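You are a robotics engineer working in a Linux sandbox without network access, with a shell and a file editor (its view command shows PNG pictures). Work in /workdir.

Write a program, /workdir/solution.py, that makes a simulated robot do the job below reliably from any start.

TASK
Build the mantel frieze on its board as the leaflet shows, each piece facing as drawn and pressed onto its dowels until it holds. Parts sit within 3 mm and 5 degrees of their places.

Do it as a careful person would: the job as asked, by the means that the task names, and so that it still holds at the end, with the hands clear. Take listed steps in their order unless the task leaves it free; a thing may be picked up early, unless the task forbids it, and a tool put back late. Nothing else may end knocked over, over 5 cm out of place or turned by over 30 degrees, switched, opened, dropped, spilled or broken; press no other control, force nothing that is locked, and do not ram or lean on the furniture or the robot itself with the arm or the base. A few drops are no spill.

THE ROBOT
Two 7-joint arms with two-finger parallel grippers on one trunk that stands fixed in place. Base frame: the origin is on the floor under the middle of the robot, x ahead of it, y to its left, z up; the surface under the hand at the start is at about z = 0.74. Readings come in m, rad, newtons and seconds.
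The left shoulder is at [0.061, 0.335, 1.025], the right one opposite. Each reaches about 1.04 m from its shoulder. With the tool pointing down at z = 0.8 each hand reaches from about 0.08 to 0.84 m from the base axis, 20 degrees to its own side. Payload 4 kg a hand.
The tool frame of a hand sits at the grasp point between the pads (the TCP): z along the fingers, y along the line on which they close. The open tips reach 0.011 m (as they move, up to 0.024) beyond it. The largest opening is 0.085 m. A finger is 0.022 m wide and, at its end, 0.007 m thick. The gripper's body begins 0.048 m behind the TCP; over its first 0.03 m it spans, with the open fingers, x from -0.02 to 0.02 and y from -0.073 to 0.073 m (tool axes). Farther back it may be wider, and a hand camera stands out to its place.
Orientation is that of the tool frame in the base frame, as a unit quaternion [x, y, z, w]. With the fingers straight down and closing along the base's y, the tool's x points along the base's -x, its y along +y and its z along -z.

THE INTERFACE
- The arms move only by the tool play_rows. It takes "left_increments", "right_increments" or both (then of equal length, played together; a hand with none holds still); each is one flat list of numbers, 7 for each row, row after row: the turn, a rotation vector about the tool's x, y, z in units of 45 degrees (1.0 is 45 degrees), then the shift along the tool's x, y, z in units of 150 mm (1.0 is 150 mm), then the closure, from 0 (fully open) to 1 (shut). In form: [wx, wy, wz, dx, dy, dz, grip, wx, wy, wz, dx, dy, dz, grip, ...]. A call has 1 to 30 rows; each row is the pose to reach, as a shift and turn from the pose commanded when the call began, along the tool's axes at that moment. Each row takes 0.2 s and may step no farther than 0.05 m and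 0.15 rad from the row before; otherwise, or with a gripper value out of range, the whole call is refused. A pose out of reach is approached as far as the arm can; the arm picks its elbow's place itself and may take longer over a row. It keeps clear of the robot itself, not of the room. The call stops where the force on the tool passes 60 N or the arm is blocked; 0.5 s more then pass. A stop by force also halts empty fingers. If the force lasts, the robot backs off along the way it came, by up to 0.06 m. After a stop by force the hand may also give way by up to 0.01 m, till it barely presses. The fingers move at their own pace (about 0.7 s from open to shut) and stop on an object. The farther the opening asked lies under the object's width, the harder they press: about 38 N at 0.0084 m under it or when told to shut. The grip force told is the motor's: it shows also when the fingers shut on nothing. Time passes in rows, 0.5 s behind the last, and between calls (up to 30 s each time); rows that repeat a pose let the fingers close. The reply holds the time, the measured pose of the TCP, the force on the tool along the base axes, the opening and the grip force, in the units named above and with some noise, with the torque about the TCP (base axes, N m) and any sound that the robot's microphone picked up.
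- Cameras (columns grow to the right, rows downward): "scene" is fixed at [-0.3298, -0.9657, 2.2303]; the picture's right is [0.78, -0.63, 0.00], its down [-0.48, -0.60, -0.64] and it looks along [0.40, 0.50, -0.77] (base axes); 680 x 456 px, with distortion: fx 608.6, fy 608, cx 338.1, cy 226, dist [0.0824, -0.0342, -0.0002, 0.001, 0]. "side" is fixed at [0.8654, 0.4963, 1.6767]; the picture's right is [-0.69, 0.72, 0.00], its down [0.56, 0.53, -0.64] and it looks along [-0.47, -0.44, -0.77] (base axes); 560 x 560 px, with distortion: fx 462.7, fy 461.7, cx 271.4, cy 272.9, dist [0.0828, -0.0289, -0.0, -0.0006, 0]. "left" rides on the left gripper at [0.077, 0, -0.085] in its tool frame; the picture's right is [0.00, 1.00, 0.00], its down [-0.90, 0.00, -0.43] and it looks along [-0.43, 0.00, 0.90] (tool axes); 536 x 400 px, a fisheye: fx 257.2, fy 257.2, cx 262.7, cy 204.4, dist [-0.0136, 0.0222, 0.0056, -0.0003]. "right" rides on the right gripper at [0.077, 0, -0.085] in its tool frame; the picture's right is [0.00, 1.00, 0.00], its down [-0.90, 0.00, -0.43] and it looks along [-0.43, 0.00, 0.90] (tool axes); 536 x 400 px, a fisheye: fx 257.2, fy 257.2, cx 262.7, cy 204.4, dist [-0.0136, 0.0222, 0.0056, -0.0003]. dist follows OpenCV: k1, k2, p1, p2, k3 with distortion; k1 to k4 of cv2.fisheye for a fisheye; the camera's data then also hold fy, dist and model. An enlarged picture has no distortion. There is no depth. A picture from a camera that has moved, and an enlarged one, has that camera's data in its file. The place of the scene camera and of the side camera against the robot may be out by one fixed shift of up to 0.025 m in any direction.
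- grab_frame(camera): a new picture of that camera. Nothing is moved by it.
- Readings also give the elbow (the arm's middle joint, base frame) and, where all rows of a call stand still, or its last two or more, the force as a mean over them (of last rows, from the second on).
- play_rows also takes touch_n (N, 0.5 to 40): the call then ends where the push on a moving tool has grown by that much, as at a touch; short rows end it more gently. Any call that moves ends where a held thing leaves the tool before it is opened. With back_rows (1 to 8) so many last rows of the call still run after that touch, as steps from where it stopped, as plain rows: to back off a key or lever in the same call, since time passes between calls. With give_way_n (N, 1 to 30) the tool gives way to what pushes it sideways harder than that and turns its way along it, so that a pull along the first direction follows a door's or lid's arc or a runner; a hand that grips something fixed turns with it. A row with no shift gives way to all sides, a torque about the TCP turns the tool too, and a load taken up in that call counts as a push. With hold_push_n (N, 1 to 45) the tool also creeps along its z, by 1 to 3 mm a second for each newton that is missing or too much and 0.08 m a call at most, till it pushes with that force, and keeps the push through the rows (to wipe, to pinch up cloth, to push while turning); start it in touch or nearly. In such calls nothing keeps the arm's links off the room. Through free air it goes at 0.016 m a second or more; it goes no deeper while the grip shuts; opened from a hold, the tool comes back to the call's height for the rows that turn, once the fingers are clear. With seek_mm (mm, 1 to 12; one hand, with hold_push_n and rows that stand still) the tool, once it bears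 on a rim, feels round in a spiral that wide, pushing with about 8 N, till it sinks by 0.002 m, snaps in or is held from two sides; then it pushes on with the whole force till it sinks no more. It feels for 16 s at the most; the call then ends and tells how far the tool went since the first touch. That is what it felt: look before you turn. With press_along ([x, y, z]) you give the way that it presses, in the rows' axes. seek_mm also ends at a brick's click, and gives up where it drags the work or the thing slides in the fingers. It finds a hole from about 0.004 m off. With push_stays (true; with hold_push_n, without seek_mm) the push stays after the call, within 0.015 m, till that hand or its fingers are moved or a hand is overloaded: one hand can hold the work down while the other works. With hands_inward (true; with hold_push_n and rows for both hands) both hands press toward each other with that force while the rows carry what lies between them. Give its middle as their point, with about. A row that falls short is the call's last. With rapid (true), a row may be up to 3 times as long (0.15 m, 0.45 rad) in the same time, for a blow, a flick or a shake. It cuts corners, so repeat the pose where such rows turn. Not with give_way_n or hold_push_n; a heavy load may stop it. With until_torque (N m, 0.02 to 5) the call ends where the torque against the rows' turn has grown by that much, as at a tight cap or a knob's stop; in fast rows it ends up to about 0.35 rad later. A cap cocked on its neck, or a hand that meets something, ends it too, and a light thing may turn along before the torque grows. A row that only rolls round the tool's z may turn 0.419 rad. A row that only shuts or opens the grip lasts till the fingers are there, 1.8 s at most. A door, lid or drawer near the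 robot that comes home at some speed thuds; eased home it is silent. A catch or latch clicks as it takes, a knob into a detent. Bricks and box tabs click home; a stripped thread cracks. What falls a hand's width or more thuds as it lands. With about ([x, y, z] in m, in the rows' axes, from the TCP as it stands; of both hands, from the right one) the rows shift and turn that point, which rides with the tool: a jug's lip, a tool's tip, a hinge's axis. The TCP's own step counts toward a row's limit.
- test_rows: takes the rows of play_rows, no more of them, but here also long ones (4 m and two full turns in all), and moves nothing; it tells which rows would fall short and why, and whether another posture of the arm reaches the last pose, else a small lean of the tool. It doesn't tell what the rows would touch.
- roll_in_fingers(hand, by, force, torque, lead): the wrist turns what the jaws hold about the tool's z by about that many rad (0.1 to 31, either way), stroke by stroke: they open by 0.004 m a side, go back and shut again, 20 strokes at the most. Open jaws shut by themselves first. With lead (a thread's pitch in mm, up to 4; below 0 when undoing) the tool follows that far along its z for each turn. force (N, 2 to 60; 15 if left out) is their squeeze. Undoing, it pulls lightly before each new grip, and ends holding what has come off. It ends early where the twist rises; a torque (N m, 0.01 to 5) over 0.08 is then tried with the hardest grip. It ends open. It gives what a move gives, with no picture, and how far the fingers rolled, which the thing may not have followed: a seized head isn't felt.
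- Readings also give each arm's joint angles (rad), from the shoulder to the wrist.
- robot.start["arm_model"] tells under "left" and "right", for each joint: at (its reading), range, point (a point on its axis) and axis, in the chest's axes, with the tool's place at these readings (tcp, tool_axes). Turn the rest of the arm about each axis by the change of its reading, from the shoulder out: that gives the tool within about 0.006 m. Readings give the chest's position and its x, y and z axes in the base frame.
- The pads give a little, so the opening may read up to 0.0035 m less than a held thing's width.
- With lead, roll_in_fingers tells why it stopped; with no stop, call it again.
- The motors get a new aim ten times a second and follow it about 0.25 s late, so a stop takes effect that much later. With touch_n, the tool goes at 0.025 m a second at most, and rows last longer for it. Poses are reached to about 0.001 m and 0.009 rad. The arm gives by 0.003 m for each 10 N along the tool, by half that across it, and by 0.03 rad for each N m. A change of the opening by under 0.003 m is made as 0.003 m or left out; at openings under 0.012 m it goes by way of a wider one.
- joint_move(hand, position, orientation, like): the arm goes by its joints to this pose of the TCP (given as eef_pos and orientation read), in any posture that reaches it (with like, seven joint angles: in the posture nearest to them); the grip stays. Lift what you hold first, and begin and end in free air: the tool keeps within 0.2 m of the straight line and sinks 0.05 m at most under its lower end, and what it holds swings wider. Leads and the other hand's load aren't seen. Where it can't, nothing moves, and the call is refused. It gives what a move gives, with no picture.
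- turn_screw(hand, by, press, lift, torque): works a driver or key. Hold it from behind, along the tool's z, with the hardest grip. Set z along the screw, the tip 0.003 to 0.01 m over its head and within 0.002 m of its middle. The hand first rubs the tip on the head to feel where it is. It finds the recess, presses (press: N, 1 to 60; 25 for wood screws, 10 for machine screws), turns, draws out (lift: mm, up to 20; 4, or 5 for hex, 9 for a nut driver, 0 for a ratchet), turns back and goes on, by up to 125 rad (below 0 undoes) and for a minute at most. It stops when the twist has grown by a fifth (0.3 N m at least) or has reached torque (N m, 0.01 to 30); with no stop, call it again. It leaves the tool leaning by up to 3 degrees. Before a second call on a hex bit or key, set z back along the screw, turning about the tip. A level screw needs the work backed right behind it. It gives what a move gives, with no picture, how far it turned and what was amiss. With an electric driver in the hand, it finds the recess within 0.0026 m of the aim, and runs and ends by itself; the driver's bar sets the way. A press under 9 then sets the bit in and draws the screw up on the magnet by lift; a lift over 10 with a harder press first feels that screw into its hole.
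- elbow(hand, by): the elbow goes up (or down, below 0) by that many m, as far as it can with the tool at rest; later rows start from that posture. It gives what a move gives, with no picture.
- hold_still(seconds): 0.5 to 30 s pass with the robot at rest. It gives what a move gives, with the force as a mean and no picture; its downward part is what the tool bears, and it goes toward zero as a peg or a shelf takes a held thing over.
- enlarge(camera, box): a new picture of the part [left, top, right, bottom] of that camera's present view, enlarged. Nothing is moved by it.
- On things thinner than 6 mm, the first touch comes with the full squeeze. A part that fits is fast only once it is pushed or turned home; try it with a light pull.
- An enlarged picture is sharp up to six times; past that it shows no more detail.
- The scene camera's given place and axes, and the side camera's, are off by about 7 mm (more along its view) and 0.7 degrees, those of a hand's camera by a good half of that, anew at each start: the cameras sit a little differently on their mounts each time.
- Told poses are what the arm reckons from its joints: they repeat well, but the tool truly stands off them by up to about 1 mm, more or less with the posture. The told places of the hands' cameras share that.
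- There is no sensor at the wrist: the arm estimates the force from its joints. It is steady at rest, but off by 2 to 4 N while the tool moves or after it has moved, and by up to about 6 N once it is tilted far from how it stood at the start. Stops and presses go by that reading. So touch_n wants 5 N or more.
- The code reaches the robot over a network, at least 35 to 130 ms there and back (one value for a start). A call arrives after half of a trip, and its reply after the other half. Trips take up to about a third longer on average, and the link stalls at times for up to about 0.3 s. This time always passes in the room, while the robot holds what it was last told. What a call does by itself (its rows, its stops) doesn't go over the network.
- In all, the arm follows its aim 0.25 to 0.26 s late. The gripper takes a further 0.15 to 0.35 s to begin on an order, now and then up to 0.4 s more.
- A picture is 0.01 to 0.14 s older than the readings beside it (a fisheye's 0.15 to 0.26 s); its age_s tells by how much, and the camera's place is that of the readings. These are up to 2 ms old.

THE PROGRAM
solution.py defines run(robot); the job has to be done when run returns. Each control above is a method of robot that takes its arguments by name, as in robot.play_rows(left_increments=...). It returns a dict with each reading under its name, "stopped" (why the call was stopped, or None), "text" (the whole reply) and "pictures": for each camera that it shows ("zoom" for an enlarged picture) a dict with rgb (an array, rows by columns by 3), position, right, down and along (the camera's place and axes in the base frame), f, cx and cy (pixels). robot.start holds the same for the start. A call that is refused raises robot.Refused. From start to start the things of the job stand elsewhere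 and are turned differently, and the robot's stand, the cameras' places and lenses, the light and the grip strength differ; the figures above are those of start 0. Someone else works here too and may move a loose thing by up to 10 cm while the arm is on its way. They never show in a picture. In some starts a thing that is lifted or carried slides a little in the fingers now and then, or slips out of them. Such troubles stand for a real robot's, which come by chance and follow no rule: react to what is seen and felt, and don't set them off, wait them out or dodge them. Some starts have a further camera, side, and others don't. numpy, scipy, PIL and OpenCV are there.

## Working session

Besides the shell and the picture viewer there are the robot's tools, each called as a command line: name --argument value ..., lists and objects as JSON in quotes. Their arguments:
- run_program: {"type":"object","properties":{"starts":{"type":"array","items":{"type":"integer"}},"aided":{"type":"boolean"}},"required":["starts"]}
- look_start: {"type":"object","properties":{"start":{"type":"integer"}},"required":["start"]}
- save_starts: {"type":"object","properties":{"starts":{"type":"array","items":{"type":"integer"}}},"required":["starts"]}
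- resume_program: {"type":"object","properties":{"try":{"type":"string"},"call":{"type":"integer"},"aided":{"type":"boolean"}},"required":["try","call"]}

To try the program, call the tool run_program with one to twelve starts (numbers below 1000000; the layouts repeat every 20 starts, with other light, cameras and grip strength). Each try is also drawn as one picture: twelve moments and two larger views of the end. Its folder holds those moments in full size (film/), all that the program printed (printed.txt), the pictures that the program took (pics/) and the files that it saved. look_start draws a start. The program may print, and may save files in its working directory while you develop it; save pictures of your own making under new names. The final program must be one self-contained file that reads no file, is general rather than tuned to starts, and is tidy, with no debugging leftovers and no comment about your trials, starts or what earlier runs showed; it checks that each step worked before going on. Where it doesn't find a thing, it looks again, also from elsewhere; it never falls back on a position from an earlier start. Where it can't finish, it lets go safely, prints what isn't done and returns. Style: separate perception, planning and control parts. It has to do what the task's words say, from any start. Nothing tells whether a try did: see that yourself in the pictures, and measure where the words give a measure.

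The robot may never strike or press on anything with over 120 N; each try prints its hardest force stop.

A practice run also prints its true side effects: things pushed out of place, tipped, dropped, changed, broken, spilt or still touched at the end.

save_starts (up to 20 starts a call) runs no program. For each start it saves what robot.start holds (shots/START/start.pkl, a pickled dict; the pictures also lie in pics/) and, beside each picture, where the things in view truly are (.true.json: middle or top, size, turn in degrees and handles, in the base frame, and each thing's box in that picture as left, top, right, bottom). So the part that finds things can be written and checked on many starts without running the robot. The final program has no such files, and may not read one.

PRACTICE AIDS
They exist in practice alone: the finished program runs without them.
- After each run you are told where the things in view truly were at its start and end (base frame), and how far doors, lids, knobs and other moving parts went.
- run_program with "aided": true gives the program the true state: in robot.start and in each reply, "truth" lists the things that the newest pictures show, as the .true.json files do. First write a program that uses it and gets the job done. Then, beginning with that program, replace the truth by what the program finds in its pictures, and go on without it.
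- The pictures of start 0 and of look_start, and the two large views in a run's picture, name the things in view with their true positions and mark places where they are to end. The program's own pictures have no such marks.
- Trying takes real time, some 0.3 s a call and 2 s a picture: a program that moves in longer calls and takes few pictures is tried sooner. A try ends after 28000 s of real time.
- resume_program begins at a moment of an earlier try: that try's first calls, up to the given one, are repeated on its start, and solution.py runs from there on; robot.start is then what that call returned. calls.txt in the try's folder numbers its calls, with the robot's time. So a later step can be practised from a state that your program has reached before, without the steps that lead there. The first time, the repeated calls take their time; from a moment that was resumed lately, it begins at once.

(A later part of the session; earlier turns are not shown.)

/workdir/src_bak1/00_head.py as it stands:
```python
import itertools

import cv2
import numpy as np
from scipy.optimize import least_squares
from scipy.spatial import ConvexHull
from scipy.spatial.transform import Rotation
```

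```bash
cd /workdir; cat src/70_job.py
```

```text
# ======================================================================================
# Control, part 2: moving about, and looking
# ======================================================================================

class Scout:
    """Moves the hands through free air, and uses their cameras to learn the scene."""

    SURVEY = ((0.39, 0.47, 0, -10), (0.39, 0.13, 0, -10),       # the camera's x and y; yaw, pitch
              (0.70, 0.13, 180, -18), (0.70, 0.47, 180, -18))
    SURVEY_HEIGHT = 1.16
    WIDE = box_corners((-0.75, -1.0, 1), (0.75, 0.55, 1))        # in the camera's frame
    CALIBRATION = ((170, 0, 0.11), (80, -15, 0.13), (0, 0, 0.13), (0, -25, 0.03), (0, 22, 0.05))    # yaw, pitch, y
    EASY_POSTURE = (-0.8, 0.4, 0.0, 1.9, 0.0, 1.1, 0.0)

    def __init__(self, body, scene, planner):
        self.body, self.scene, self.planner = body, scene, planner

    def go(self, arm, goal, tolerance=5 * MM):
        arrived = self.body.play(arm, self.planner.route(arm, goal) + [goal] * 2)
        miss = to_twist(inverse(goal) @ arm.pose)
        if not arrived or max(np.linalg.norm(miss[:3]), 0.1 * np.linalg.norm(miss[3:])) > tolerance:
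            self.planner.failures.append((arm, goal))
            raise Setback(f"the {arm.name} hand did not get to its pose")

    def park(self, arm):
        if np.linalg.norm(arm.aim[:3, 3] - arm.home[:3, 3]) > 0.03:
            self.go(arm, arm.home, 0.03)

    def make_ready(self, arm):
        """Clear the other arm out of the way, and unwind this one if its shoulder has flipped."""
        if not self.body.other(arm).load:
            self.park(self.body.other(arm))
        if not arm.load and (np.abs(arm.joints[[0, 2]]).max() > 2.2 or arm.joints[1] < -0.3):
            self.park(arm)
            self.body.change_posture(arm, self.EASY_POSTURE)

    def take_viewpoint(self, arms, target, distance, sight=-EZ, **wishes):
        """Bring the camera of the arm that suits best to look at the target; returns that arm."""
        choices = [(*self.planner.viewpoint(arm, target, distance, sight, **wishes), arm) for arm in arms]
        _, tool, arm = min(choices, key=lambda choice: choice[0])
        if tool is None:
            raise Setback("there is no pose to look from")
        self.make_ready(arm)
        self.go(arm, tool, 0.02)
        return arm

    def look_at(self, target, distance, field, sight=-EZ, **wishes):
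        """A picture of the field, which is a set of points round the target."""
        return self.body.look(self.take_viewpoint(self.body.arms, target, distance, sight, **wishes), field)

    def survey(self, nudge):
        """Wide pictures of the whole table, as {arm: views}."""
        views = {arm: [] for arm in self.body.arms}
        for arm in self.body.arms:
            self.make_ready(arm)
            for x, y, yaw, pitch in self.SURVEY:
                tool = hand_pose((0, 0, 0), yaw * DEG, pitch * DEG)
                tool[:3, 3] = np.add((x, y * arm.side, self.SURVEY_HEIGHT), nudge) - (tool @ arm.mount)[:3, 3]
                self.go(arm, arm.reach.pulled_in(tool), 0.03)
                views[arm].append(self.body.look_ahead(arm, self.WIDE, 4 * MM))
            change = table_warmth(views[arm])
            arm.table_warmth += change
            for view in views[arm]:
                view.warmth -= change
        return views

    def calibrate(self, arm):
        """Find how the camera truly sits on the hand, from pictures of the board's dowels."""
        views, fits = [], []
        for yaw, pitch, y in self.CALIBRATION:
            board = self.scene.board
            target = board[:3, 3] + EY * y * arm.side
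            attitude = hand_pose((0, 0, 0), yaw * DEG * arm.side, pitch * DEG)
            self.take_viewpoint([arm], target, 0.21, attitude[:3, :3] @ CLEAR_SIGHT, attitude=attitude)
            view = self.body.look(arm, target + box_corners((-0.1, -0.1, 0), (0.1, 0.1, 0)))
            ways = [board] if fits else [board, board @ turn(EZ, np.pi)]
            fit = max((fit_board(view, way, [0.006, 0.006, 0.005, 0.01, 0.01, 0.02], (24, 12, 5, 3)) for way in ways),
                      key=lambda fit: fit.matches[0].weights.sum())
            if len(fit.matches[0].points) >= 12:
                views.append(view)
                fits.append(fit)
                self.scene.board = fit.pose
        if len(fits) < 4:
            raise Setback("the board's dowels did not show")
        mount, board, scatter = solve_mount(views, fits, arm.mount, self.scene.board)
        if scatter > 2:
            raise Setback("the pictures of the board did not agree")
        arm.mount, arm.board = mount, board

    def take_bearings(self, nudge):
        scene, survey = self.scene, self.survey(nudge)
        views = [view for arm_views in survey.values() for view in arm_views]
        overview = Overview(views, scene.table_height)
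        scene.board = overview.board()
        if scene.board is None:
            raise Setback("the board was not found")
        scene.stand = overview.stand(scene.board)
        for arm in self.body.arms[::-1]:
            self.calibrate(arm)
            for view in survey[arm]:
                view.camera = view.tool @ arm.mount
        middle = np.mean([arm.board[:3, 3] for arm in self.body.arms], 0)
        scene.board = shift(*middle) @ turn(EZ, heading(arm.board))
        scene.table_height = middle[2] - BOARD_THICKNESS * MM
        overview = Overview(views, scene.table_height)
        scene.table_outline, scene.stand = overview.table_outline(), overview.stand(scene.board)
        refresh(scene, views, scene.table_outline.min(0), scene.table_outline.max(0))

    def survey_again(self, nudge):
        views = [view for arm_views in self.survey(nudge).values() for view in arm_views]
        outline = self.scene.table_outline
        refresh(self.scene, views, outline.min(0), outline.max(0), [piece for piece in self.scene.loose if not piece.askew])

    def whole_view(self, piece, border=0.025):
        """A picture of the piece with a border round it, and the corners of that field."""
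        corners = apply(piece.pose, box_corners(piece.kind.low - border, piece.kind.high + border))
        if piece.kind.is_long:
            return self.look_at(piece.middle, 0.275 + border, corners, wide=piece.pose[:3, 1]), corners
        return self.look_at(piece.middle, 0.175 + border, corners), corners

    def outer_end(self, piece):
        """The end of a strip that the arms can best look at, and the level direction it faces."""
        outward = unit(piece.pose[:3, 1] * (1, 1, 0))
        ends = [(piece.middle + side * piece.kind.high[1] * outward, side * outward) for side in (1, -1)]
        return min(ends, key=lambda end: min(self.planner.viewpoint(arm, end[0], 0.19, -EZ - 1.1 * end[1])[0]
                                             for arm in self.body.arms))

    def inspect(self, piece):
        """Identify a piece on the table anew from close by; returns what is found in its stead."""
        view, corners = self.whole_view(piece)
        found = refresh(self.scene, [view], corners.min(0)[:2] - 0.03, corners.max(0)[:2] + 0.03, [piece])
        found = [new for new in found if new.kind.hull.distance(apply(inverse(new.pose), piece.middle)) < 0.01]
        for new in found:
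            if new.kind.is_long:
                end, outward = self.outer_end(new)
                end_view = self.look_at(end, 0.19, end + box_corners((-0.035,) * 3, (0.035,) * 3), -EZ - 1.1 * outward)
                read_profile(new, end_view, [view], self.scene.table_height)
            new.inspected = True
        return found

    def seek(self, lost):
        """Look for a piece that has been moved, or has fallen, near where it was."""
        scene, kind = self.scene, lost.kind
        scene.forget([lost])
        point, outward, radius = lost.middle, EY, 0.15
        sights = [(0, 0.35, -1), (0.35, 0, -1), (0, -0.35, -1)]
        if kind.is_long:
            lost.pose = kind.settled(lost.pose, scene.table_height)
            view, corners = self.whole_view(lost, 0.08)
            found = refresh(scene, [view], corners.min(0)[:2], corners.max(0)[:2])
            strips = [piece for piece in found if piece.kind.is_long]
            if any(gap_round(scene, piece) > 5 * MM for piece in strips):
                return
            scene.forget(found)
            (point, outward), radius = self.outer_end((strips or [lost])[0]), 0.11
            sights = [-EZ - ahead * outward + aside * np.cross(EZ, outward)
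                      for ahead, aside in ((0.3, 0.35), (0.8, 0), (0.3, -0.35))]
        point = np.r_[point[:2], scene.table_height]
        field = point + box_corners((-radius, -radius, 0), (radius, radius, 0))
        views = [self.look_at(point, 2 * radius, field, sight) for sight in sights]
        piece = search(scene, views, kind, point, radius, outward)
        if piece and piece.askew and kind.is_long:
            views.append(self.whole_view(piece)[0])
            piece.pose = fit_freely(scene, views, piece, 4 * MM, point).pose

    def search_further(self, kind):
        """Look for a piece that the scene lacks: each step of this generator looks somewhere else."""
        yield self.survey_again((0.03, 0, -0.02))
        for x, y in ((0.04, 0), (-0.06, 0), (-0.16, 0)) if kind.is_long else ((0, 0.17), (0, 0), (0, -0.17)):
            yield self.seek(Piece(kind, self.scene.board @ shift(x, y)))
        yield self.survey_again((-0.03, 0.04, -0.04))

    def candidates(self, kind):
        """The loose pieces of this kind, or else those that may have been taken for another kind."""
        loose = self.scene.loose
        return ([piece for piece in loose if piece.kind is kind]
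                or [piece for piece in loose if piece.kind.is_long == kind.is_long
                    and self.scene.surplus(piece.kind) > 0 and not piece.inspected and not piece.askew])

    def find(self, kind, near):
        """A loose piece of this kind that has just been seen from close by, or None."""
        searches = self.search_further(kind)
        for _ in range(30):
            if not self.candidates(kind) and not any(self.candidates(kind) for _ in searches):
                break
            piece = min(self.candidates(kind), key=lambda piece: np.linalg.norm(piece.middle - near) - piece.askew)
            if piece.askew and piece.inspected:
                piece.inspected = False     # whatever is done next may shift it
                return piece
            found = [] if piece.askew else self.inspect(piece)
            for new in found:
                if new.kind is kind:
                    return new
            if not found:
                self.seek(piece)
        return None


# ======================================================================================
# Control, part 3: handling one piece
# ======================================================================================

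class Handler:
    """Picks a piece up, sets it down or onto its dowels, and presses it home."""

    CLOSE = box_corners((-0.7, -0.65, 1), (0.7, 0.65, 1))        # in the camera's frame
    HOVER = 35 * MM
    OVER_DOWELS = (DOWEL_HEIGHT + 2.5) * MM
    SEATED = 3.5 * MM           # a piece that has dropped onto its dowels stands lower than this
    ASIDE = 2.5 * MM            # a piece comes down this much farther from its neighbours
    GIVE = 0.15 * MM            # by this much the hand gives way to each newton from the side
    PRESS_FORCE = 42.0

    def __init__(self, body, scene, planner, scout):
        self.body, self.scene, self.planner, self.scout = body, scene, planner, scout

    def over(self, tool):
        """The pose that the fingers come down from: above, and square to the line they close on."""
        return shift(*self.HOVER * unit(EZ - tool[2, 1] * tool[:3, 1])) @ tool

    def approach(self, arm, tool, width):
        self.scout.make_ready(arm)
        arm.opening = min(width + FINGER_SLACK, MAX_OPENING)
        self.scout.go(arm, self.over(tool))

    def grasp(self, arm, piece, tool, width):
        self.body.glide(arm, tool, step=0.005, touch_n=9)
        if np.linalg.norm(arm.pose[:3, 3] - tool[:3, 3]) > 3 * MM:
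            self.planner.failures.append((arm, tool))
            raise Setback(f"the fingers met something on their way to the {piece.kind.name}")
        self.body.set_fingers(arm, 0.0)
        if not -3.5 * MM < arm.width - width < 2 * MM:
            self.planner.failures.append((arm, tool))
            raise Setback(f"the fingers did not close on the {piece.kind.name} as they should")
        arm.load, arm.hold, arm.load_width = piece, inverse(piece.pose) @ tool, width

    def check_load(self, arm):
        arm.load.pose = arm.pose @ inverse(arm.hold)
        if arm.width < arm.load_width - 4.5 * MM:
            raise Setback(f"the {arm.load.kind.name} slipped in the fingers")

    def pick(self, move):
        arm, piece = move.arm, move.piece
        grip = inverse(piece.pose) @ move.start @ move.hold
        self.approach(arm, piece.pose @ grip, move.width)
        if not track(self.scene, self.body.look_ahead(arm, self.CLOSE), piece):
            raise Setback(f"the {piece.kind.name} is not where it was")
        piece.pose = piece.pose @ grip @ inverse(move.hold)
        self.body.glide(arm, self.over(piece.pose @ move.hold), rest=0)
        self.grasp(arm, piece, piece.pose @ move.hold, move.width)
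        piece.askew = False
        self.body.glide(arm, shift(z=self.HOVER) @ arm.aim, step=0.012, rest=0)
        self.check_load(arm)

    def ease_off(self, arm):
        """Take back the part of a downward move that only loaded the arm."""
        overtravel = arm.pose[2, 3] - arm.aim[2, 3]
        if overtravel > 1.5 * MM:
            self.body.glide(arm, shift(z=overtravel - 0.5 * MM) @ arm.aim, rest=0)

    def release(self, arm):
        """Open the fingers a little, and draw them up off the piece."""
        arm.load = None
        self.body.set_fingers(arm, arm.width + FINGER_SLACK)
        self.body.glide(arm, self.over(arm.aim), step=0.012, rest=0)

    def sight_load(self, arm, at_board, observer=None, search=False):
        """Measure the load's pose, and the board's beside it; returns the arm's own view."""
        scene, piece = self.scene, arm.load
        self.check_load(arm)
        views = [self.body.look_ahead(arm, self.CLOSE)]
        tool = views[0].tool
        if at_board:
            scene.set_board(board_in_view(scene, views[0], arm.board, piece.middle))
        if observer:
            end = piece.middle + piece.pose[:3, 1] * 0.19 * np.sign(piece.pose[1, 1] * observer.side)
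            view = self.body.look(observer, end + box_corners((-0.06, -0.06, -0.05), (0.06, 0.06, 0.03)))
            view.camera = scene.board @ inverse(board_in_view(scene, view, observer.board, end)) @ view.camera
            views.append(view)
        fit = locate_held(scene, views, piece, tool, search)
        if fit.support < FOUND and not search:
            fit = locate_held(scene, views, piece, tool, True)
        if fit.support < FOUND:
            raise Setback(f"the {piece.kind.name} does not lie in the fingers as it should")
        piece.pose, arm.hold = fit.pose, inverse(fit.pose) @ tool
        return views[0]

    def carry(self, arm, goal):
        self.scout.go(arm, goal @ arm.hold)
        self.check_load(arm)

    def shift_load(self, arm, goal, **options):
        """A short move that takes the load from its measured pose to the goal."""
        self.body.glide(arm, goal @ inverse(arm.load.pose) @ arm.aim, step=0.008, **options)
        self.check_load(arm)

    def set_down(self, arm, goal):
        piece = arm.load
        self.carry(arm, shift(z=self.HOVER) @ goal)
        self.sight_load(arm, False, search=True)
        self.shift_load(arm, shift(z=self.HOVER) @ goal, rest=0)
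        self.shift_load(arm, shift(z=-1 * MM) @ goal, touch_n=8)
        if piece.middle[2] - apply(goal, piece.kind.middle)[2] > 5 * MM:
            raise Setback(f"something is in the way under the {piece.kind.name}")
        piece.pose = shift(*(piece.middle - apply(goal, piece.kind.middle))[:2]) @ goal
        self.release(arm)

    def pass_on(self, move):
        """Carry the load to where the other hand takes it, and draw back."""
        giver, taker, piece = move.arm, move.onward.arm, move.piece
        self.carry(giver, move.goal)
        self.sight_load(giver, False, search=True)
        tool = piece.pose @ move.onward.hold
        self.scout.make_ready(taker)
        taker.opening = min(move.onward.width + FINGER_SLACK, MAX_OPENING)
        self.scout.go(taker, tool @ STAND_OFF)
        try:
            self.body.glide(taker, tool @ shift(z=-self.HOVER), rest=0)
            self.grasp(taker, piece, tool, move.onward.width)
        finally:
            idle = giver if taker.load else taker
            idle.load = None
            self.body.set_fingers(idle, max(idle.opening, idle.width + FINGER_SLACK))
            self.body.glide(idle, idle.aim @ STAND_OFF, step=0.012)
        self.scout.park(giver)

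    def empty(self, arm):
        """Get rid of whatever is between the fingers: a load is left on a free part of the table."""
        piece = arm.load
        if piece:
            self.body.set_fingers(arm, 0.0)
            piece.pose = arm.pose @ inverse(arm.hold)
            if arm.width > 6 * MM:
                self.scout.make_ready(arm)
                goal = self.planner.resting_place(arm)
                if goal is not None:
                    self.scout.go(arm, shift(z=self.HOVER) @ goal @ arm.hold, 0.01)
                self.body.glide(arm, shift(z=-self.HOVER - 0.015) @ arm.aim, step=0.005, touch_n=7)
                piece.pose = arm.pose @ inverse(arm.hold)
            arm.load = None
        if arm.opening == 0 and arm.width > 3 * MM:
            self.release(arm)

    def hole_offsets(self, piece, place):
        """How far the piece's holes stand from where they would be at that place, in its axes."""
        holes = np.c_[piece.kind.holes * MM, np.zeros(len(piece.kind.holes))]
        return apply(inverse(place) @ piece.pose, holes) - holes

    def line_up(self, arm, goal, observer):
        """Bring the holes of the load, which has just been sighted, to where they are at the goal."""
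        for _ in range(3):
            self.shift_load(arm, goal)
            if not observer:
                return
            self.sight_load(arm, True, observer)
            if np.abs(self.hole_offsets(arm.load, goal)[:, :2]).max() < 0.6 * MM:
                return

    def slide_on(self, arm, goal):
        """Lower the load onto its dowels.  Where it sticks, give way to the side and wriggle it."""
        tare, tool = arm.force, shift(z=-1 * MM) @ goal @ inverse(arm.load.pose) @ arm.aim
        self.body.glide(arm, tool, step=0.008, touch_n=14, pressing=True)
        for radius in (0.5 * MM, 1.0 * MM):
            height = arm.pose[2, 3] - tool[2, 3]
            if height < self.SEATED + 1 * MM:
                break
            middle = shift(*(arm.force - tare)[:2] * self.GIVE, max(height - 6.5 * MM, 0)) @ tool
            wriggle = [shift(*point) @ middle for point in circle(radius, 6)]
            self.body.play(arm, [middle, *wriggle, middle, middle], pressing=True)
        self.ease_off(arm)
        self.check_load(arm)

    def insert(self, move):
        """Bring the load over its dowels by eye, and slide it onto them."""
        scene, arm, piece = self.scene, move.arm, move.arm.load
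        kind, place = piece.kind, inverse(scene.board) @ move.goal

        def over(height, aside=0.0):
            return scene.board @ shift(x=aside * kind.away, z=height) @ place

        beside = [other.kind.high[2] for other in scene.placed if abs(other.slot[0, 3] - place[0, 3]) < 0.045]
        clear = max(beside, default=DOWEL_HEIGHT * MM) + 0.014
        self.carry(arm, over(clear, self.ASIDE))
        observer = self.body.other(arm) if kind.is_long else None
        if observer:
            end = apply(over(0.02), (0, 0.2 * observer.side * np.sign(move.goal[1, 1]), 0))
            self.scout.take_viewpoint([observer], end, 0.19, (0.3 * -kind.away, -0.6 * observer.side, -1))
        self.sight_load(arm, True, observer, search=True)
        self.shift_load(arm, over(clear, self.ASIDE), rest=0)
        self.shift_load(arm, over(self.OVER_DOWELS, self.ASIDE), touch_n=10)
        self.sight_load(arm, True, observer)
        self.body.sounds = ""
        for _ in range(4):
            if self.planner.clearance(arm, over(0)[None])[0] < -0.5 * MM:
                raise Setback(f"the {kind.name} has slid too far in the fingers")
            self.line_up(arm, over(self.OVER_DOWELS), observer)
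            self.slide_on(arm, over(0))
            if self.is_seated(arm, place, observer) or not self.draw_off(arm, place, observer):
                break
        else:
            raise Setback(f"the {kind.name} does not go onto its dowels")
        piece.slot, piece.pose = move.slot, scene.board @ move.slot
        self.release(arm)

    def is_seated(self, arm, place, observer):
        """Whether the load sits low on the dowels of this place on the board."""
        if "snap" in self.body.sounds:
            return True
        self.sight_load(arm, True, observer)
        offsets = np.abs(self.hole_offsets(arm.load, self.scene.board @ place)).max(0)
        return "snap" in self.body.sounds or (offsets[2] < self.SEATED and offsets[:2].max() < 4 * MM)

    def draw_off(self, arm, place, observer):
        """Raise the load just clear of its dowels.  If it clings to them, lower it and return False."""
        height = self.hole_offsets(arm.load, self.scene.board @ place)[:, 2].min()
        self.body.glide(arm, shift(z=np.clip(self.OVER_DOWELS - height, 2 * MM, 6 * MM)) @ arm.aim)
        view = self.sight_load(arm, True, observer)
        height = self.hole_offsets(arm.load, self.scene.board @ place)[:, 2].min()
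        rise = board_rise(self.scene, view, arm.board, arm.load.middle, height)
        clings = rise > 2.5 * MM or height - rise < self.SEATED
        if clings:
            self.body.glide(arm, shift(z=-max(rise, 0)) @ arm.pose, step=0.002, pressing=True)
        return not clings

    def push(self, arm, tool):
        """Bear down at this pose with growing force; True if the piece is heard or felt to be home."""
        body = self.body
        body.glide(arm, shift(z=4 * MM) @ tool)
        tare, force = arm.force, np.zeros(3)
        lean_on = np.array([0, 0, -3.0 * MM])
        while body.glide(arm, shift(*lean_on) @ tool, step=0.004, pressing=True) and "snap" not in body.sounds:
            force = arm.force - tare
            if force[2] > self.PRESS_FORCE or lean_on[2] < -0.04:
                break
            lean_on += np.r_[force[:2] * self.GIVE, -np.clip((self.PRESS_FORCE + 3 - force[2]) * 0.4, 2, 5) * MM]
        is_down = force[2] > self.PRESS_FORCE and abs(arm.pose[2, 3] - tool[2, 3]) < 2.5 * MM
        body.glide(arm, shift(z=0.012) @ tool, step=0.01, rest=1)
        return is_down or "snap" in body.sounds

    def press(self, piece):
        """Press a piece that sits on its dowels: in the middle, and if need be toward its ends."""
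        reach = 0.8 * np.abs(piece.kind.holes).max(0) * MM
        is_home = []
        for offset in (0 * reach, reach, -reach):
            choice = None if "snap" in self.body.sounds else self.planner.press_pose(piece, offset)
            if choice:
                arm, tool = choice
                self.scout.make_ready(arm)
                if arm.opening > 0:
                    self.body.glide(arm, self.planner.clear_above(arm), rest=0)
                    self.body.set_fingers(arm, 0.0)
                self.scout.go(arm, shift(z=0.008) @ tool)
                is_home.append(self.push(arm, tool))
        piece.holds = "snap" in self.body.sounds or any(is_home[-1:])
        if not piece.holds:
            piece.slot = None
            raise Setback(f"the {piece.kind.name} does not go home")


# ======================================================================================
# The job
# ======================================================================================

class Job:
    PATIENCE = 20       # steps for one piece

    def __init__(self, robot):
        self.body, self.scene = Body(robot), Scene()
        self.planner = Planner(self.scene, self.body.arms)
        self.scout = Scout(self.body, self.scene, self.planner)
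        self.handler = Handler(self.body, self.scene, self.planner, self.scout)
        self.focus = np.array([0.5, 0.0, 0.75])     # where a piece was last taken or left
        self.piece = None                           # the piece in work

    def missing(self):
        """The kinds of the pieces that do not yet hold on the board, in the leaflet's order."""
        return [kind for kind in LEAFLET_ORDER
                for _ in range(len(kind.slots) - sum(piece.holds for piece in self.scene.pieces if piece.kind is kind))]

    def move_one(self, kind):
        """Bring a piece of this kind onto its dowels or one stage nearer to them, or make room for it."""
        piece = self.scout.find(kind, self.focus)
        if piece is None:
            raise GiveUp(f"no {kind.name} is to be found")
        self.focus = piece.middle
        move = self.planner.next_move(piece) or self.planner.handover(piece) or self.make_room(piece)
        self.piece = move.piece
        self.handler.pick(move)
        if move.onward:
            self.handler.pass_on(move)
            move = move.onward
        if move.slot is None:
            self.handler.set_down(move.arm, move.goal)
            self.focus = piece.middle
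        else:
            self.handler.insert(move)

    def make_room(self, piece):
        """A move that takes a neighbour away from a piece that the fingers cannot get at."""
        for neighbour in self.planner.crowding(piece):
            for other in [neighbour] if neighbour.askew else self.scout.inspect(neighbour):
                move = self.planner.move_aside(other, piece)
                if move:
                    return move
        self.piece = piece
        raise Setback(f"there is no way to bring the {piece.kind.name} to its place")

    def recover(self):
        """After a setback: empty the hands, and look for the piece that was in work."""
        for arm in self.body.arms:
            self.handler.empty(arm)
        if self.piece and self.piece.slot is None:
            self.focus = self.piece.middle
            self.scout.seek(self.piece)
        self.piece = None

    def step(self, attempt):
        unpressed = [piece for piece in self.scene.placed if not piece.holds]
        if self.scene.table_outline is None:
            self.scout.take_bearings(np.array([0.02, 0.02, -0.01]) * (attempt % 4))
        elif unpressed:
            self.piece = unpressed[0]
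            self.handler.press(self.piece)
        else:
            self.move_one(self.missing()[0])
        self.piece = None

    def fit_next(self):
        """Work on until one more piece holds."""
        count, trouble = len(self.missing()), None
        for attempt in range(self.PATIENCE):
            try:
                if trouble:
                    self.recover()
                self.step(attempt)
                trouble = None
            except Setback as setback:
                trouble = setback
            if len(self.missing()) < count:
                return
        raise GiveUp(trouble or f"the {self.missing()[0].name} gets no nearer to its place")

    def build(self):
        while self.missing():
            self.fit_next()

    def clear_hands(self):
        for arm in sorted(self.body.arms, key=lambda arm: arm.load is None):
            for _ in range(3):
                try:
                    self.handler.empty(arm)
                    self.scout.park(arm)
                    break
                except Setback as setback:
                    print(f"While clearing the hands: {setback}.")


def run(robot):
    job = Job(robot)
    try:
        job.build()
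        print("The frieze is built, and every piece holds.")
    except GiveUp as reason:
        print(f"Not finished: {reason}. Still to be fitted: {', '.join(kind.name for kind in job.missing())}.")
    job.clear_hands()
```

```bash
cd /workdir; cat src/00_head.py src/10_geometry.py src/20_parts.py src/25_scene.py
```

```text
import itertools

import cv2
import numpy as np
from numpy.lib.stride_tricks import sliding_window_view
from scipy.optimize import least_squares
from scipy.spatial import ConvexHull
from scipy.spatial.transform import Rotation


# ======================================================================================
# Geometry: poses are 4 x 4 matrices, lengths are in metres
# ======================================================================================

MM = 0.001
DEG = np.pi / 180
EX, EY, EZ = np.eye(3)


def pose(rotation=np.eye(3), position=(0, 0, 0)):
    out = np.eye(4)
    out[:3, :3], out[:3, 3] = rotation, position
    return out


def shift(x=0.0, y=0.0, z=0.0):
    return pose(position=(x, y, z))


def turn(axis, angle):
    return pose(cv2.Rodrigues(np.asarray(axis, float) * angle)[0])


def inverse(a):
    return pose(a[:3, :3].T, -a[:3, :3].T @ a[:3, 3])


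def apply(a, points):
    return np.asarray(points) @ a[:3, :3].T + a[:3, 3]


def unit(v):
    return v / (np.linalg.norm(v, axis=-1, keepdims=True) + 1e-12)


def rotation_vector(a):
    return Rotation.from_matrix(a[:3, :3]).as_rotvec()


def from_twist(twist):
    """Pose from a shift (first three) and a rotation vector (last three)."""
    return pose(cv2.Rodrigues(np.asarray(twist[3:], float))[0], twist[:3])


def to_twist(a):
    return np.r_[a[:3, 3], rotation_vector(a)]


def heading(a):
    """Turn of a frame's x axis about the vertical."""
    return np.arctan2(a[1, 0], a[0, 0])


def wrap(angle):
    return (angle + np.pi) % (2 * np.pi) - np.pi


def turn_between(start, poses):
    return np.arccos(np.clip(((poses[..., :3, :3] * start[:3, :3]).sum((-1, -2)) - 1) / 2, -1, 1))


def tipped_onto(down):
    """The least turn that makes this direction point down."""
    down = unit(np.asarray(down, float))
    axis = np.cross(down, -EZ)
    return turn(unit(axis) if np.linalg.norm(axis) > 1e-6 else EY, np.arccos(-down[2]))


class Convex:
    """Convex solid given by its corner points."""

    def __init__(self, corners):
        hull = ConvexHull(corners)
        self.corners, planes = hull.points[hull.vertices], hull.equations
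        self.planes = planes[np.unique(planes.round(5) + 0.0, axis=0, return_index=True)[1]]

    def distance(self, points):
        """Lower bound of the distance to the solid, negative inside."""
        return (points @ self.planes[:, :3].T + self.planes[:, 3]).max(-1)

    def hides(self, eye, points, margin=0.0):
        """Which points cannot be seen from the eye; the solid is grown by the margin."""
        at_eye = self.planes[:, :3] @ eye + self.planes[:, 3] - margin
        rate = (points - eye) @ self.planes[:, :3].T
        rate[np.abs(rate) < 1e-12] = 1e-12
        crossing = -at_eye / rate
        enter = np.where(rate < 0, crossing, 0.0).max(1)
        leave = np.where(rate > 0, crossing, 1.0).min(1)
        return enter < leave


def box_corners(low, high):
    return np.array(list(itertools.product(*zip(low, high))), float)


class Boxes:
    """Oriented boxes, each given by a frame and its (low, high) corners in that frame."""

    def __init__(self, groups):
        frames = np.array([frame for frame, bounds in groups for _ in bounds])
        bounds = np.concatenate([np.reshape(bounds, (-1, 2, 3)) for _, bounds in groups])
        self.axes, self.halves = frames[:, :3, :3], (bounds[:, 1] - bounds[:, 0]) / 2
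        self.middles = frames[:, :3, 3] + np.einsum("nij,nj->ni", self.axes, bounds.mean(1))

    def lowest(self, frames):
        """Height of the lowest corner, with the boxes carried by each of these frames."""
        up = frames[:, 2, :3]
        depths = (np.abs(np.einsum("fi,nij->fnj", up, self.axes)) * self.halves).sum(2)
        return frames[:, 2, 3] + (up @ self.middles.T - depths).min(1)

    def gaps(self, frames, others, limit):
        """Clearance (up to the limit) from the other boxes, with these carried by each frame."""
        middles = np.einsum("fij,nj->fni", frames[:, :3, :3], self.middles) + frames[:, None, :3, 3]
        radii = np.linalg.norm(self.halves, axis=1) + limit
        out = np.full(len(frames), float(limit))
        for middle, axes, half in zip(others.middles, others.axes, others.halves):
            local = (middles - middle) @ axes
            f, n = np.nonzero(np.square(np.maximum(np.abs(local) - half, 0)).sum(2) < radii ** 2)
            own = np.swapaxes(axes.T @ frames[f, :3, :3] @ self.axes[n], 1, 2)
            crossed = np.cross(own[:, :, None], np.eye(3)).reshape(-1, 9, 3)
            lines = np.concatenate([np.broadcast_to(np.eye(3), own.shape), own, unit(crossed)], 1)
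            apart = (np.abs(np.einsum("pli,pi->pl", lines, local[f, n])) - np.abs(lines) @ half
                     - (np.abs(lines @ np.swapaxes(own, 1, 2)) * self.halves[n, None]).sum(2))
            apart[np.square(lines).sum(2) < 0.5] = -1
            np.minimum.at(out, f, apart.max(1))
        return out


class Shape:
    """Rigid body made of convex solids, with points sampled along the edges a camera can see."""

    SPACING = 1.2 * MM
    CREASE = 24 * DEG

    def __init__(self):
        self.solids = []
        self.corners = np.zeros((0, 3))
        self.edges = np.zeros((0, 13))      # point, direction, two face normals, is a crease

    def add_edge(self, a, b, normal1, normal2, crease=None, spacing=SPACING):
        count = max(1, int(round(np.linalg.norm(b - a) / spacing)))
        along = (np.arange(count)[:, None] + 0.5) / count
        if crease is None:
            crease = normal1 @ normal2 < np.cos(self.CREASE)
        rest = np.tile(np.r_[unit(b - a), normal1, normal2, crease], (count, 1))
        self.edges = np.vstack([self.edges, np.c_[a + along * (b - a), rest]])

    def add_loft(self, rings, caps=(True, True), solid=True, spacing=SPACING):
        """Surface through rings of points that run anticlockwise about the first-to-last axis."""
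        rings = np.asarray(rings, float)
        following = np.roll(rings, -1, 1)
        faces = unit(np.cross(following[:-1] - rings[1:], following[1:] - rings[:-1]))
        axis = unit(np.cross(rings[0], following[0]).sum(0))
        levels, count = rings.shape[:2]
        for k, i in itertools.product(range(levels), range(count)):
            if k < levels - 1:
                self.add_edge(rings[k, i], rings[k + 1, i], faces[k, i - 1], faces[k, i], None, spacing)
            if (k > 0 or caps[0]) and (k < levels - 1 or caps[1]):
                below = faces[k - 1, i] if k > 0 else -axis
                above = faces[k, i] if k < levels - 1 else axis
                self.add_edge(rings[k, i], following[k, i], below, above, None, spacing)
        self.corners = np.vstack([self.corners, *rings])
        if solid:
            self.solids.append(Convex(np.vstack(rings)))

    def thinned(self, point, radius, count):
        """A copy with only about so many edge points, all near a point that becomes its origin."""
        shape = Shape()
        shape.solids = [Convex(solid.corners - point) for solid in self.solids]
        edges = self.edges[np.linalg.norm(self.edges[:, :3] - point, axis=1) < radius]
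        shape.edges = edges[::max(1, (edges[:, 12] > 0).sum() // count)] - np.r_[point, np.zeros(10)]
        return shape

    def visible_edges(self, eye):
        """Edge points and directions seen from the eye (all in the shape's own frame)."""
        points = self.edges[:, :3]
        sight = eye - points
        front1 = (sight * self.edges[:, 6:9]).sum(1) > 0
        front2 = (sight * self.edges[:, 9:12]).sum(1) > 0
        edges = self.edges[(front1 != front2) | (front1 & (self.edges[:, 12] > 0))]
        for solid in self.solids:
            edges = edges[~solid.hides(eye, edges[:, :3], -0.1 * MM)]
        return edges[:, :3], edges[:, 3:6]


def circle(radius, count=24):
    angles = np.arange(count) * 2 * np.pi / count
    return radius * np.c_[np.cos(angles), np.sin(angles)]


def ring(outline, axis, level):
    """A plane outline (mm) as points in space, at the given level (mm) along axis 0, 1 or 2."""
    points = np.c_[np.full(len(outline), level), np.asarray(outline, float)]
    return np.roll(points, axis, 1) * MM


# ======================================================================================
# The kit and the leaflet (sizes in mm).  The board's frame lies in the middle of its face,
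# x toward the cornice, y along the frieze, z up.  A piece's frame lies in its underside,
# between its dowel holes, and is parallel to the board's when the piece is in its place.
# ======================================================================================

BOARD_HALF = np.array([89.0, 215.0])
BOARD_THICKNESS = 18.0
FENCE_WIDTH = 14.0          # the board lies loose between four fences
FENCE_LEVEL = -4.0
DOWEL_HEIGHT = 8.1
HOME_HEIGHT = 0.4           # of the underside of a piece that is pressed home
THICK_DOWEL, THIN_DOWEL = 3.8, 2.85
COLUMNS = (180.0, 60.0, -60.0, -180.0)


def rectangle(half_a, half_b, middle=0.0):
    return np.array([(-1, -1), (1, -1), (1, 1), (-1, 1)]) * (half_a, half_b) + (middle, 0)


def add_bevelled_bar(shape, half_x, height, bevel, middle=0.0):
    outline = rectangle(half_x, 24, middle)
    top = rectangle(half_x - bevel, 24 - bevel, middle)
    shape.add_loft([ring(outline, 2, 0), ring(outline, 2, height - bevel), ring(top, 2, height)])


def grooved_block_shape():
    shape, outline = Shape(), [(-24, 0), (24, 0)]
    for y in (16, 0, -16):
        ridge = [(y + 8, 10.5), (y + 4, 14), (y - 4, 14)]
        outline += ridge
        section = [(y - 8, 0), (y + 8, 0), *ridge, (y - 8, 10.5)]
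        shape.solids.append(Convex(np.vstack([ring(section, 0, -35), ring(section, 0, 24)])))
    outline.append((-24, 10.5))
    shape.add_loft([ring(outline, 0, -35), ring(outline, 0, 24)], caps=(True, False), solid=False)
    add_bevelled_bar(shape, 5.5, 17, 0.5, middle=29.5)
    x, y, z = shape.edges[:, :3].T / MM
    shape.edges = shape.edges[(np.abs(x - 24) > 0.01) | (z > 10.5)]     # the cap has no seam
    return shape


def rosette_shape():
    shape = Shape()
    section = [(21, 0), (21, 10.4), (19.5, 13), (17.5, 13), (15.5, 10), (12.5, 10), (10.8, 12.5),
               (9, 12.5), (7, 10.3), (5, 13.3)]
    rings = [ring(circle(radius, 32), 2, z) for radius, z in section]
    shape.add_loft(rings, solid=False)
    shape.solids.append(Convex(np.vstack([rings[0], ring(circle(21, 32), 2, 10)])))
    shoulder = np.abs(shape.edges[:, 2] - 10.4 * MM) < 0.01 * MM
    shape.edges[shoulder, 12] = 0       # rounded: it only shows in outline
    return shape


def toothed_strip_shape():
    shape = Shape()
    add_bevelled_bar(shape, 6.5, 16, 0.7)
    for y in np.arange(-20, 21, 8):
        shape.add_loft([ring(circle(3.55, 16) + (y, 11.5), 0, -16.5),
                        ring(circle(2.2, 16) + (y, 11.5), 0, -6.5)], caps=(True, False))
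    return shape


def tall_block_shape():
    shape = Shape()
    outline = [(-24, 0), (24, 0), (24, 31), (21, 34), (-21, 34), (-24, 31)]
    shape.add_loft([ring(outline, 0, -7), ring(outline, 0, 7)])
    return shape


def strip_shape(top):
    """A long strip, from the (x, z) points of its upper side in order of rising x."""
    shape, length = Shape(), BOARD_HALF[1]
    outline = [(0, top[0][0])] + [(z, x) for x, z in top] + [(0, top[-1][0])]
    shape.add_loft([ring(outline, 1, -length), ring(outline, 1, length)], solid=False)
    for (x0, z0), (x1, z1) in zip(top, top[1:]):
        if x1 > x0:
            section = [(0, x0), (0, x1), (z0, x0), (z1, x1)]
            shape.solids.append(Convex(np.vstack([ring(section, 1, -length), ring(section, 1, length)])))
    return shape


class Kind:
    """One kind of piece: its shape, its dowel holes, and the places it takes on the board."""

    def __init__(self, name, shape, boxes, downs, pinches, crown, holes, dowel, row, columns,
                 turns=1, away=0, is_dark=False):
        self.name, self.shape, self.dowel, self.is_dark = name, shape, dowel, is_dark
        self.pinches = pinches                          # axes to close the fingers on, with costs
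        self.crown = np.array(crown) * MM               # where to press it home
        self.boxes = np.array(boxes, float) * MM        # (low, high) corners; the first is gripped
        self.low, self.high = self.boxes[:, 0].min(0), self.boxes[:, 1].max(0)
        self.middle = (self.low + self.high) / 2
        self.hull = Convex(shape.corners)
        self.holes = np.array(holes, float)
        self.slots = [shift(row * MM, y * MM, HOME_HEIGHT * MM) for y in columns]
        self.symmetries = [turn(EZ, 2 * np.pi * k / turns) for k in range(turns)]
        self.away = away        # along x, the side that is clear of neighbours when it goes on
        self.is_long = self.high[1] > 0.1
        self.rests = [self.resting_on(down) for down in downs]      # upright comes first
        self.all_rests = [rest @ symmetry for rest in self.rests for symmetry in self.symmetries]
        for hole in self.holes:
            rim = ring(circle(dowel + 0.3, 16) + hole, 2, 0)
            for a, b in zip(rim, np.roll(rim, -1, 0)):
                shape.add_edge(a, b, -EZ, -EZ, True)

    def resting_on(self, down):
        """The piece's pose with this direction down and its middle over the origin of a level top."""
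        tipped = tipped_onto(down)
        return shift(*-apply(tipped, self.middle)[:2], -apply(tipped, self.hull.corners)[:, 2].min()) @ tipped

    def cover(self, place):
        """About the area of table that it covers in this pose."""
        return 0.8 * ConvexHull(apply(place, self.hull.corners)[:, :2]).volume

    def nearest_rest(self, place):
        return max(self.all_rests, key=lambda rest: rest[2, :3] @ place[2, :3])

    def settled(self, place, height):
        """The pose nearest to this one in which the piece rests on a level top at that height."""
        rest = self.nearest_rest(place)
        return shift(*apply(place, self.middle)[:2], height) @ turn(EZ, heading(place @ inverse(rest))) @ rest


QUARTER_ROUND = [(4 - 12 * np.cos(a), 14 + 12 * np.sin(a)) for a in np.arange(7) * 15 * DEG]
CORNICE_TOP = [(-15, 38), (-3, 38), (-3, 40), (0, 40), (2, 43), (9, 47), (11, 52), (15, 52)]

GROOVED = Kind("grooved block", grooved_block_shape(),
               boxes=[((-35, -24, 0), (35, 24, 11)), ((-35, -24, 0), (35, 24, 14)),
                      ((24, -24, 0), (35, 24, 17))],
               downs=[-EZ, (-0.05, 0, 1), EY, -EY], pinches={1: 0, 0: 0.3, 2: 1.5}, crown=(0, 0, 14),
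               holes=[(-18, 0), (18, 0)], dowel=THICK_DOWEL, row=-7.7, columns=COLUMNS)
ROSETTE = Kind("rosette", rosette_shape(),
               boxes=[((-21, -7, 0), (21, 7, 10.5)), ((-19.5, -19.5, 0), (19.5, 19.5, 13.3))],
               downs=[-EZ, EZ], pinches={0: 0, 2: 1.5}, crown=(0, 0, 13.3),
               holes=[(0, 0)], dowel=THICK_DOWEL, row=-7.7, columns=(120, 0, -120), turns=12,
               is_dark=True)
BAND = Kind("dark band", strip_shape([(-7, 21), (-6, 22), (6, 22), (7, 21)]),
            boxes=[((-7, -215, 0), (7, 215, 22))],
            downs=[-EZ, EX], pinches={0: 0, 2: 0.5}, crown=(0, 0, 22),
            holes=[(0, -120), (0, 120)], dowel=THIN_DOWEL, row=-50.3, columns=(0,), turns=2, away=-1,
            is_dark=True)
TOOTHED = Kind("toothed strip", toothed_strip_shape(),
               boxes=[((-6.5, -24, 0), (6.5, 24, 16)), ((-16.5, -24, 8), (0, 24, 15))],
               downs=[-EZ, EZ, EX, EY, -EY], pinches={1: 0, 0: 1.5, 2: 1}, crown=(0, 0, 16),
               holes=[(0, -14), (0, 14)], dowel=THIN_DOWEL, row=-64.4, columns=COLUMNS, away=-1)
MOULDING = Kind("rounded moulding", strip_shape(QUARTER_ROUND + [(8, 26)]),
                boxes=[((-8, -215, 0), (8, 215, 17.5)), ((-6.5, -215, 0), (8, 215, 22)),
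                       ((-3, -215, 0), (8, 215, 26))],
                downs=[-EZ, EX, -EX], pinches={0: 0, 2: 1.5}, crown=(4.5, 0, 26),
                holes=[(0, -150), (0, 150)], dowel=THIN_DOWEL, row=36.0, columns=(0,), away=1)
TALL = Kind("tall block", tall_block_shape(),
            boxes=[((-7, -24, 0), (7, 24, 31)), ((-7, -22, 0), (7, 22, 34))],
            downs=[-EZ, EX, EZ, EY], pinches={1: 0, 0: 0.3, 2: 0.3}, crown=(0, 0, 34),
            holes=[(0, -14), (0, 14)], dowel=THIN_DOWEL, row=51.6, columns=COLUMNS, turns=2, away=1)
CORNICE = Kind("cornice", strip_shape(CORNICE_TOP),
               boxes=[((-15, -215, 0), (15, 215, 38)), ((-3, -215, 0), (15, 215, 46)),
                      ((8, -215, 0), (15, 215, 52))],
               downs=[-EZ, EX, -EX], pinches={0: 0, 2: 3}, crown=(13, 0, 52),
               holes=[(0, -120), (0, 120)], dowel=THICK_DOWEL, row=74.2, columns=(0,), away=1)

LEAFLET_ORDER = (GROOVED, ROSETTE, BAND, TOOTHED, MOULDING, TALL, CORNICE)
SMALL_KINDS = tuple(kind for kind in LEAFLET_ORDER if not kind.is_long)
LONG_KINDS = tuple(kind for kind in LEAFLET_ORDER if kind.is_long)
DOWELS = np.array([(*(slot[:2, 3] / MM + hole), kind.dowel)
                   for kind in LEAFLET_ORDER for slot in kind.slots for hole in kind.holes])


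def board_outline():
    shape, corners = Shape(), ring(rectangle(*BOARD_HALF), 2, 0)
    for a, b in zip(corners, np.roll(corners, -1, 0)):
        shape.add_edge(a, b, EZ, unit(np.cross(b - a, EZ)), spacing=2.5 * MM)
    return shape


LEAFLET_WIDTH = 0.40
BOARD_OUTLINE = board_outline()
BOARD_BOX = np.array([(*-BOARD_HALF, -BOARD_THICKNESS), (*BOARD_HALF, 0)]) * MM
FENCE_BOXES = [BOARD_BOX + np.array([(-x, -y, 0), (x, y, FENCE_LEVEL)]) * MM for x, y in np.eye(2) * FENCE_WIDTH]


# The robot's trunk in the base frame, and the hand in its tool frame.

TRUNK_BOX = np.array([(-0.2, -0.42, 0.0), (0.13, 0.42, 1.6)])
MAX_OPENING = 0.0853


def finger_reach(opening):
    """How far the fingertips stand beyond the TCP: they swing on links as they close."""
    return np.sqrt(0.0575 ** 2 - (opening / 2 - 0.0055) ** 2) - 0.033


def hand_boxes(opening, slack=0.0):
    """(low, high) corners of boxes round the hand; the slack is room for the fingers to open by."""
    inner, outer, tip = opening / 2, (opening + slack) / 2, finger_reach(opening)
    fingers = [((-half_width, near, tip - back), (half_width, far, tip - front))
               for thickness, front, back, half_width in ((0.0072, 0, 0.007, 0.011),
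                                                          (0.0145, 0.007, 0.038, 0.011),
                                                          (0.0400, 0.038, 0.073, 0.019))
               for near, far in ((inner, outer + thickness), (-outer - thickness, -inner))]
    return np.array(fingers + [((-0.020, -0.073, -0.110), (0.020, 0.073, -0.048)),      # links
                               ((-0.040, -0.042, -0.250), (0.040, 0.042, -0.105)),      # body
                               ((-0.057, -0.018, -0.130), (-0.035, 0.018, -0.087)),     # plug
                               ((0.040, -0.015, -0.130), (0.100, 0.015, -0.090)),       # camera
                               ((0.035, -0.049, -0.182), (0.088, 0.049, -0.146)),       # bracket
                               ((-0.052, -0.052, -0.360), (0.052, 0.052, -0.250))])     # wrist


# ======================================================================================
# The scene: what is believed to be where
# ======================================================================================

class Piece:
    def __init__(self, kind, place, score=0.0):
        self.kind, self.pose, self.score = kind, place, score
        self.slot = None        # its place on the board, once it sits there
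        self.holds = False      # pressed home
        self.inspected = False
        self.askew = False      # it has fallen, and does not rest flat on the table

    @property
    def middle(self):
        return apply(self.pose, self.kind.middle)

    def outline_points(self):
        return apply(self.pose, self.kind.shape.edges[::25, :3])

    def blockers(self, margin=0.5 * MM):
        return [(self.pose, self.kind.hull, margin)]


class Scene:
    """The table, the board, the leaflet's stand and the pieces, in the base frame."""

    def __init__(self):
        self.table_height = 0.74
        self.table_outline = None
        self.board = None
        self.stand = []         # (frame, box) round the leaflet's stand, if it was seen
        self.pieces = []

    @property
    def loose(self):
        return [piece for piece in self.pieces if piece.slot is None]

    @property
    def placed(self):
        return [piece for piece in self.pieces if piece.slot is not None]

    def free_slots(self, kind):
        return [slot for slot in kind.slots if not any(piece.slot is slot for piece in self.pieces)]

    def surplus(self, kind):
        return sum(piece.kind is kind for piece in self.pieces) - len(kind.slots)

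    def forget(self, pieces):
        self.pieces = [piece for piece in self.pieces if piece not in pieces]

    def set_board(self, board):
        self.board = board
        for piece in self.placed:
            piece.pose = board @ piece.slot

    def inside_table(self, points):
        """How far these points lie inside the table's edge."""
        corners = self.table_outline
        sides = unit(np.roll(corners, -1, 0) - corners)
        inward = np.c_[-sides[:, 1], sides[:, 0]]
        return (np.asarray(points)[..., :2] @ inward.T - (corners * inward).sum(1)).min(-1)

    def obstacles(self, without=None, further=()):
        """Boxes round everything that stands on the table."""
        groups = [(np.eye(4), [TRUNK_BOX]), *self.stand, *further]
        if self.board is not None:
            dowels = [((x - r, y - r, 0), (x + r, y + r, DOWEL_HEIGHT)) for x, y, r in DOWELS]
            groups.append((self.board, [BOARD_BOX, *FENCE_BOXES, *np.array(dowels) * MM]))
        return Boxes(groups + [(piece.pose, piece.kind.boxes) for piece in self.pieces if piece is not without])

    def stand_blockers(self):
        return [(frame, Convex(box_corners(*box)), 2 * MM) for frame, boxes in self.stand for box in boxes]

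    def fixed_blockers(self):
        board = [(self.board, Convex(box_corners(*box)), 2 * MM) for box in (BOARD_BOX, *FENCE_BOXES)]
        return board + self.stand_blockers() + self.blockers(self.placed, 2 * MM)

    @staticmethod
    def blockers(pieces, margin=0.5 * MM):
        return [blocker for piece in pieces for blocker in piece.blockers(margin)]

    def near(self, piece, distance):
        """The other pieces that come within about this distance of it."""
        return [other for other in self.pieces if other is not piece
                and min(a.kind.hull.distance(apply(inverse(a.pose), b.middle))
                        for a, b in ((piece, other), (other, piece))) < distance]
```

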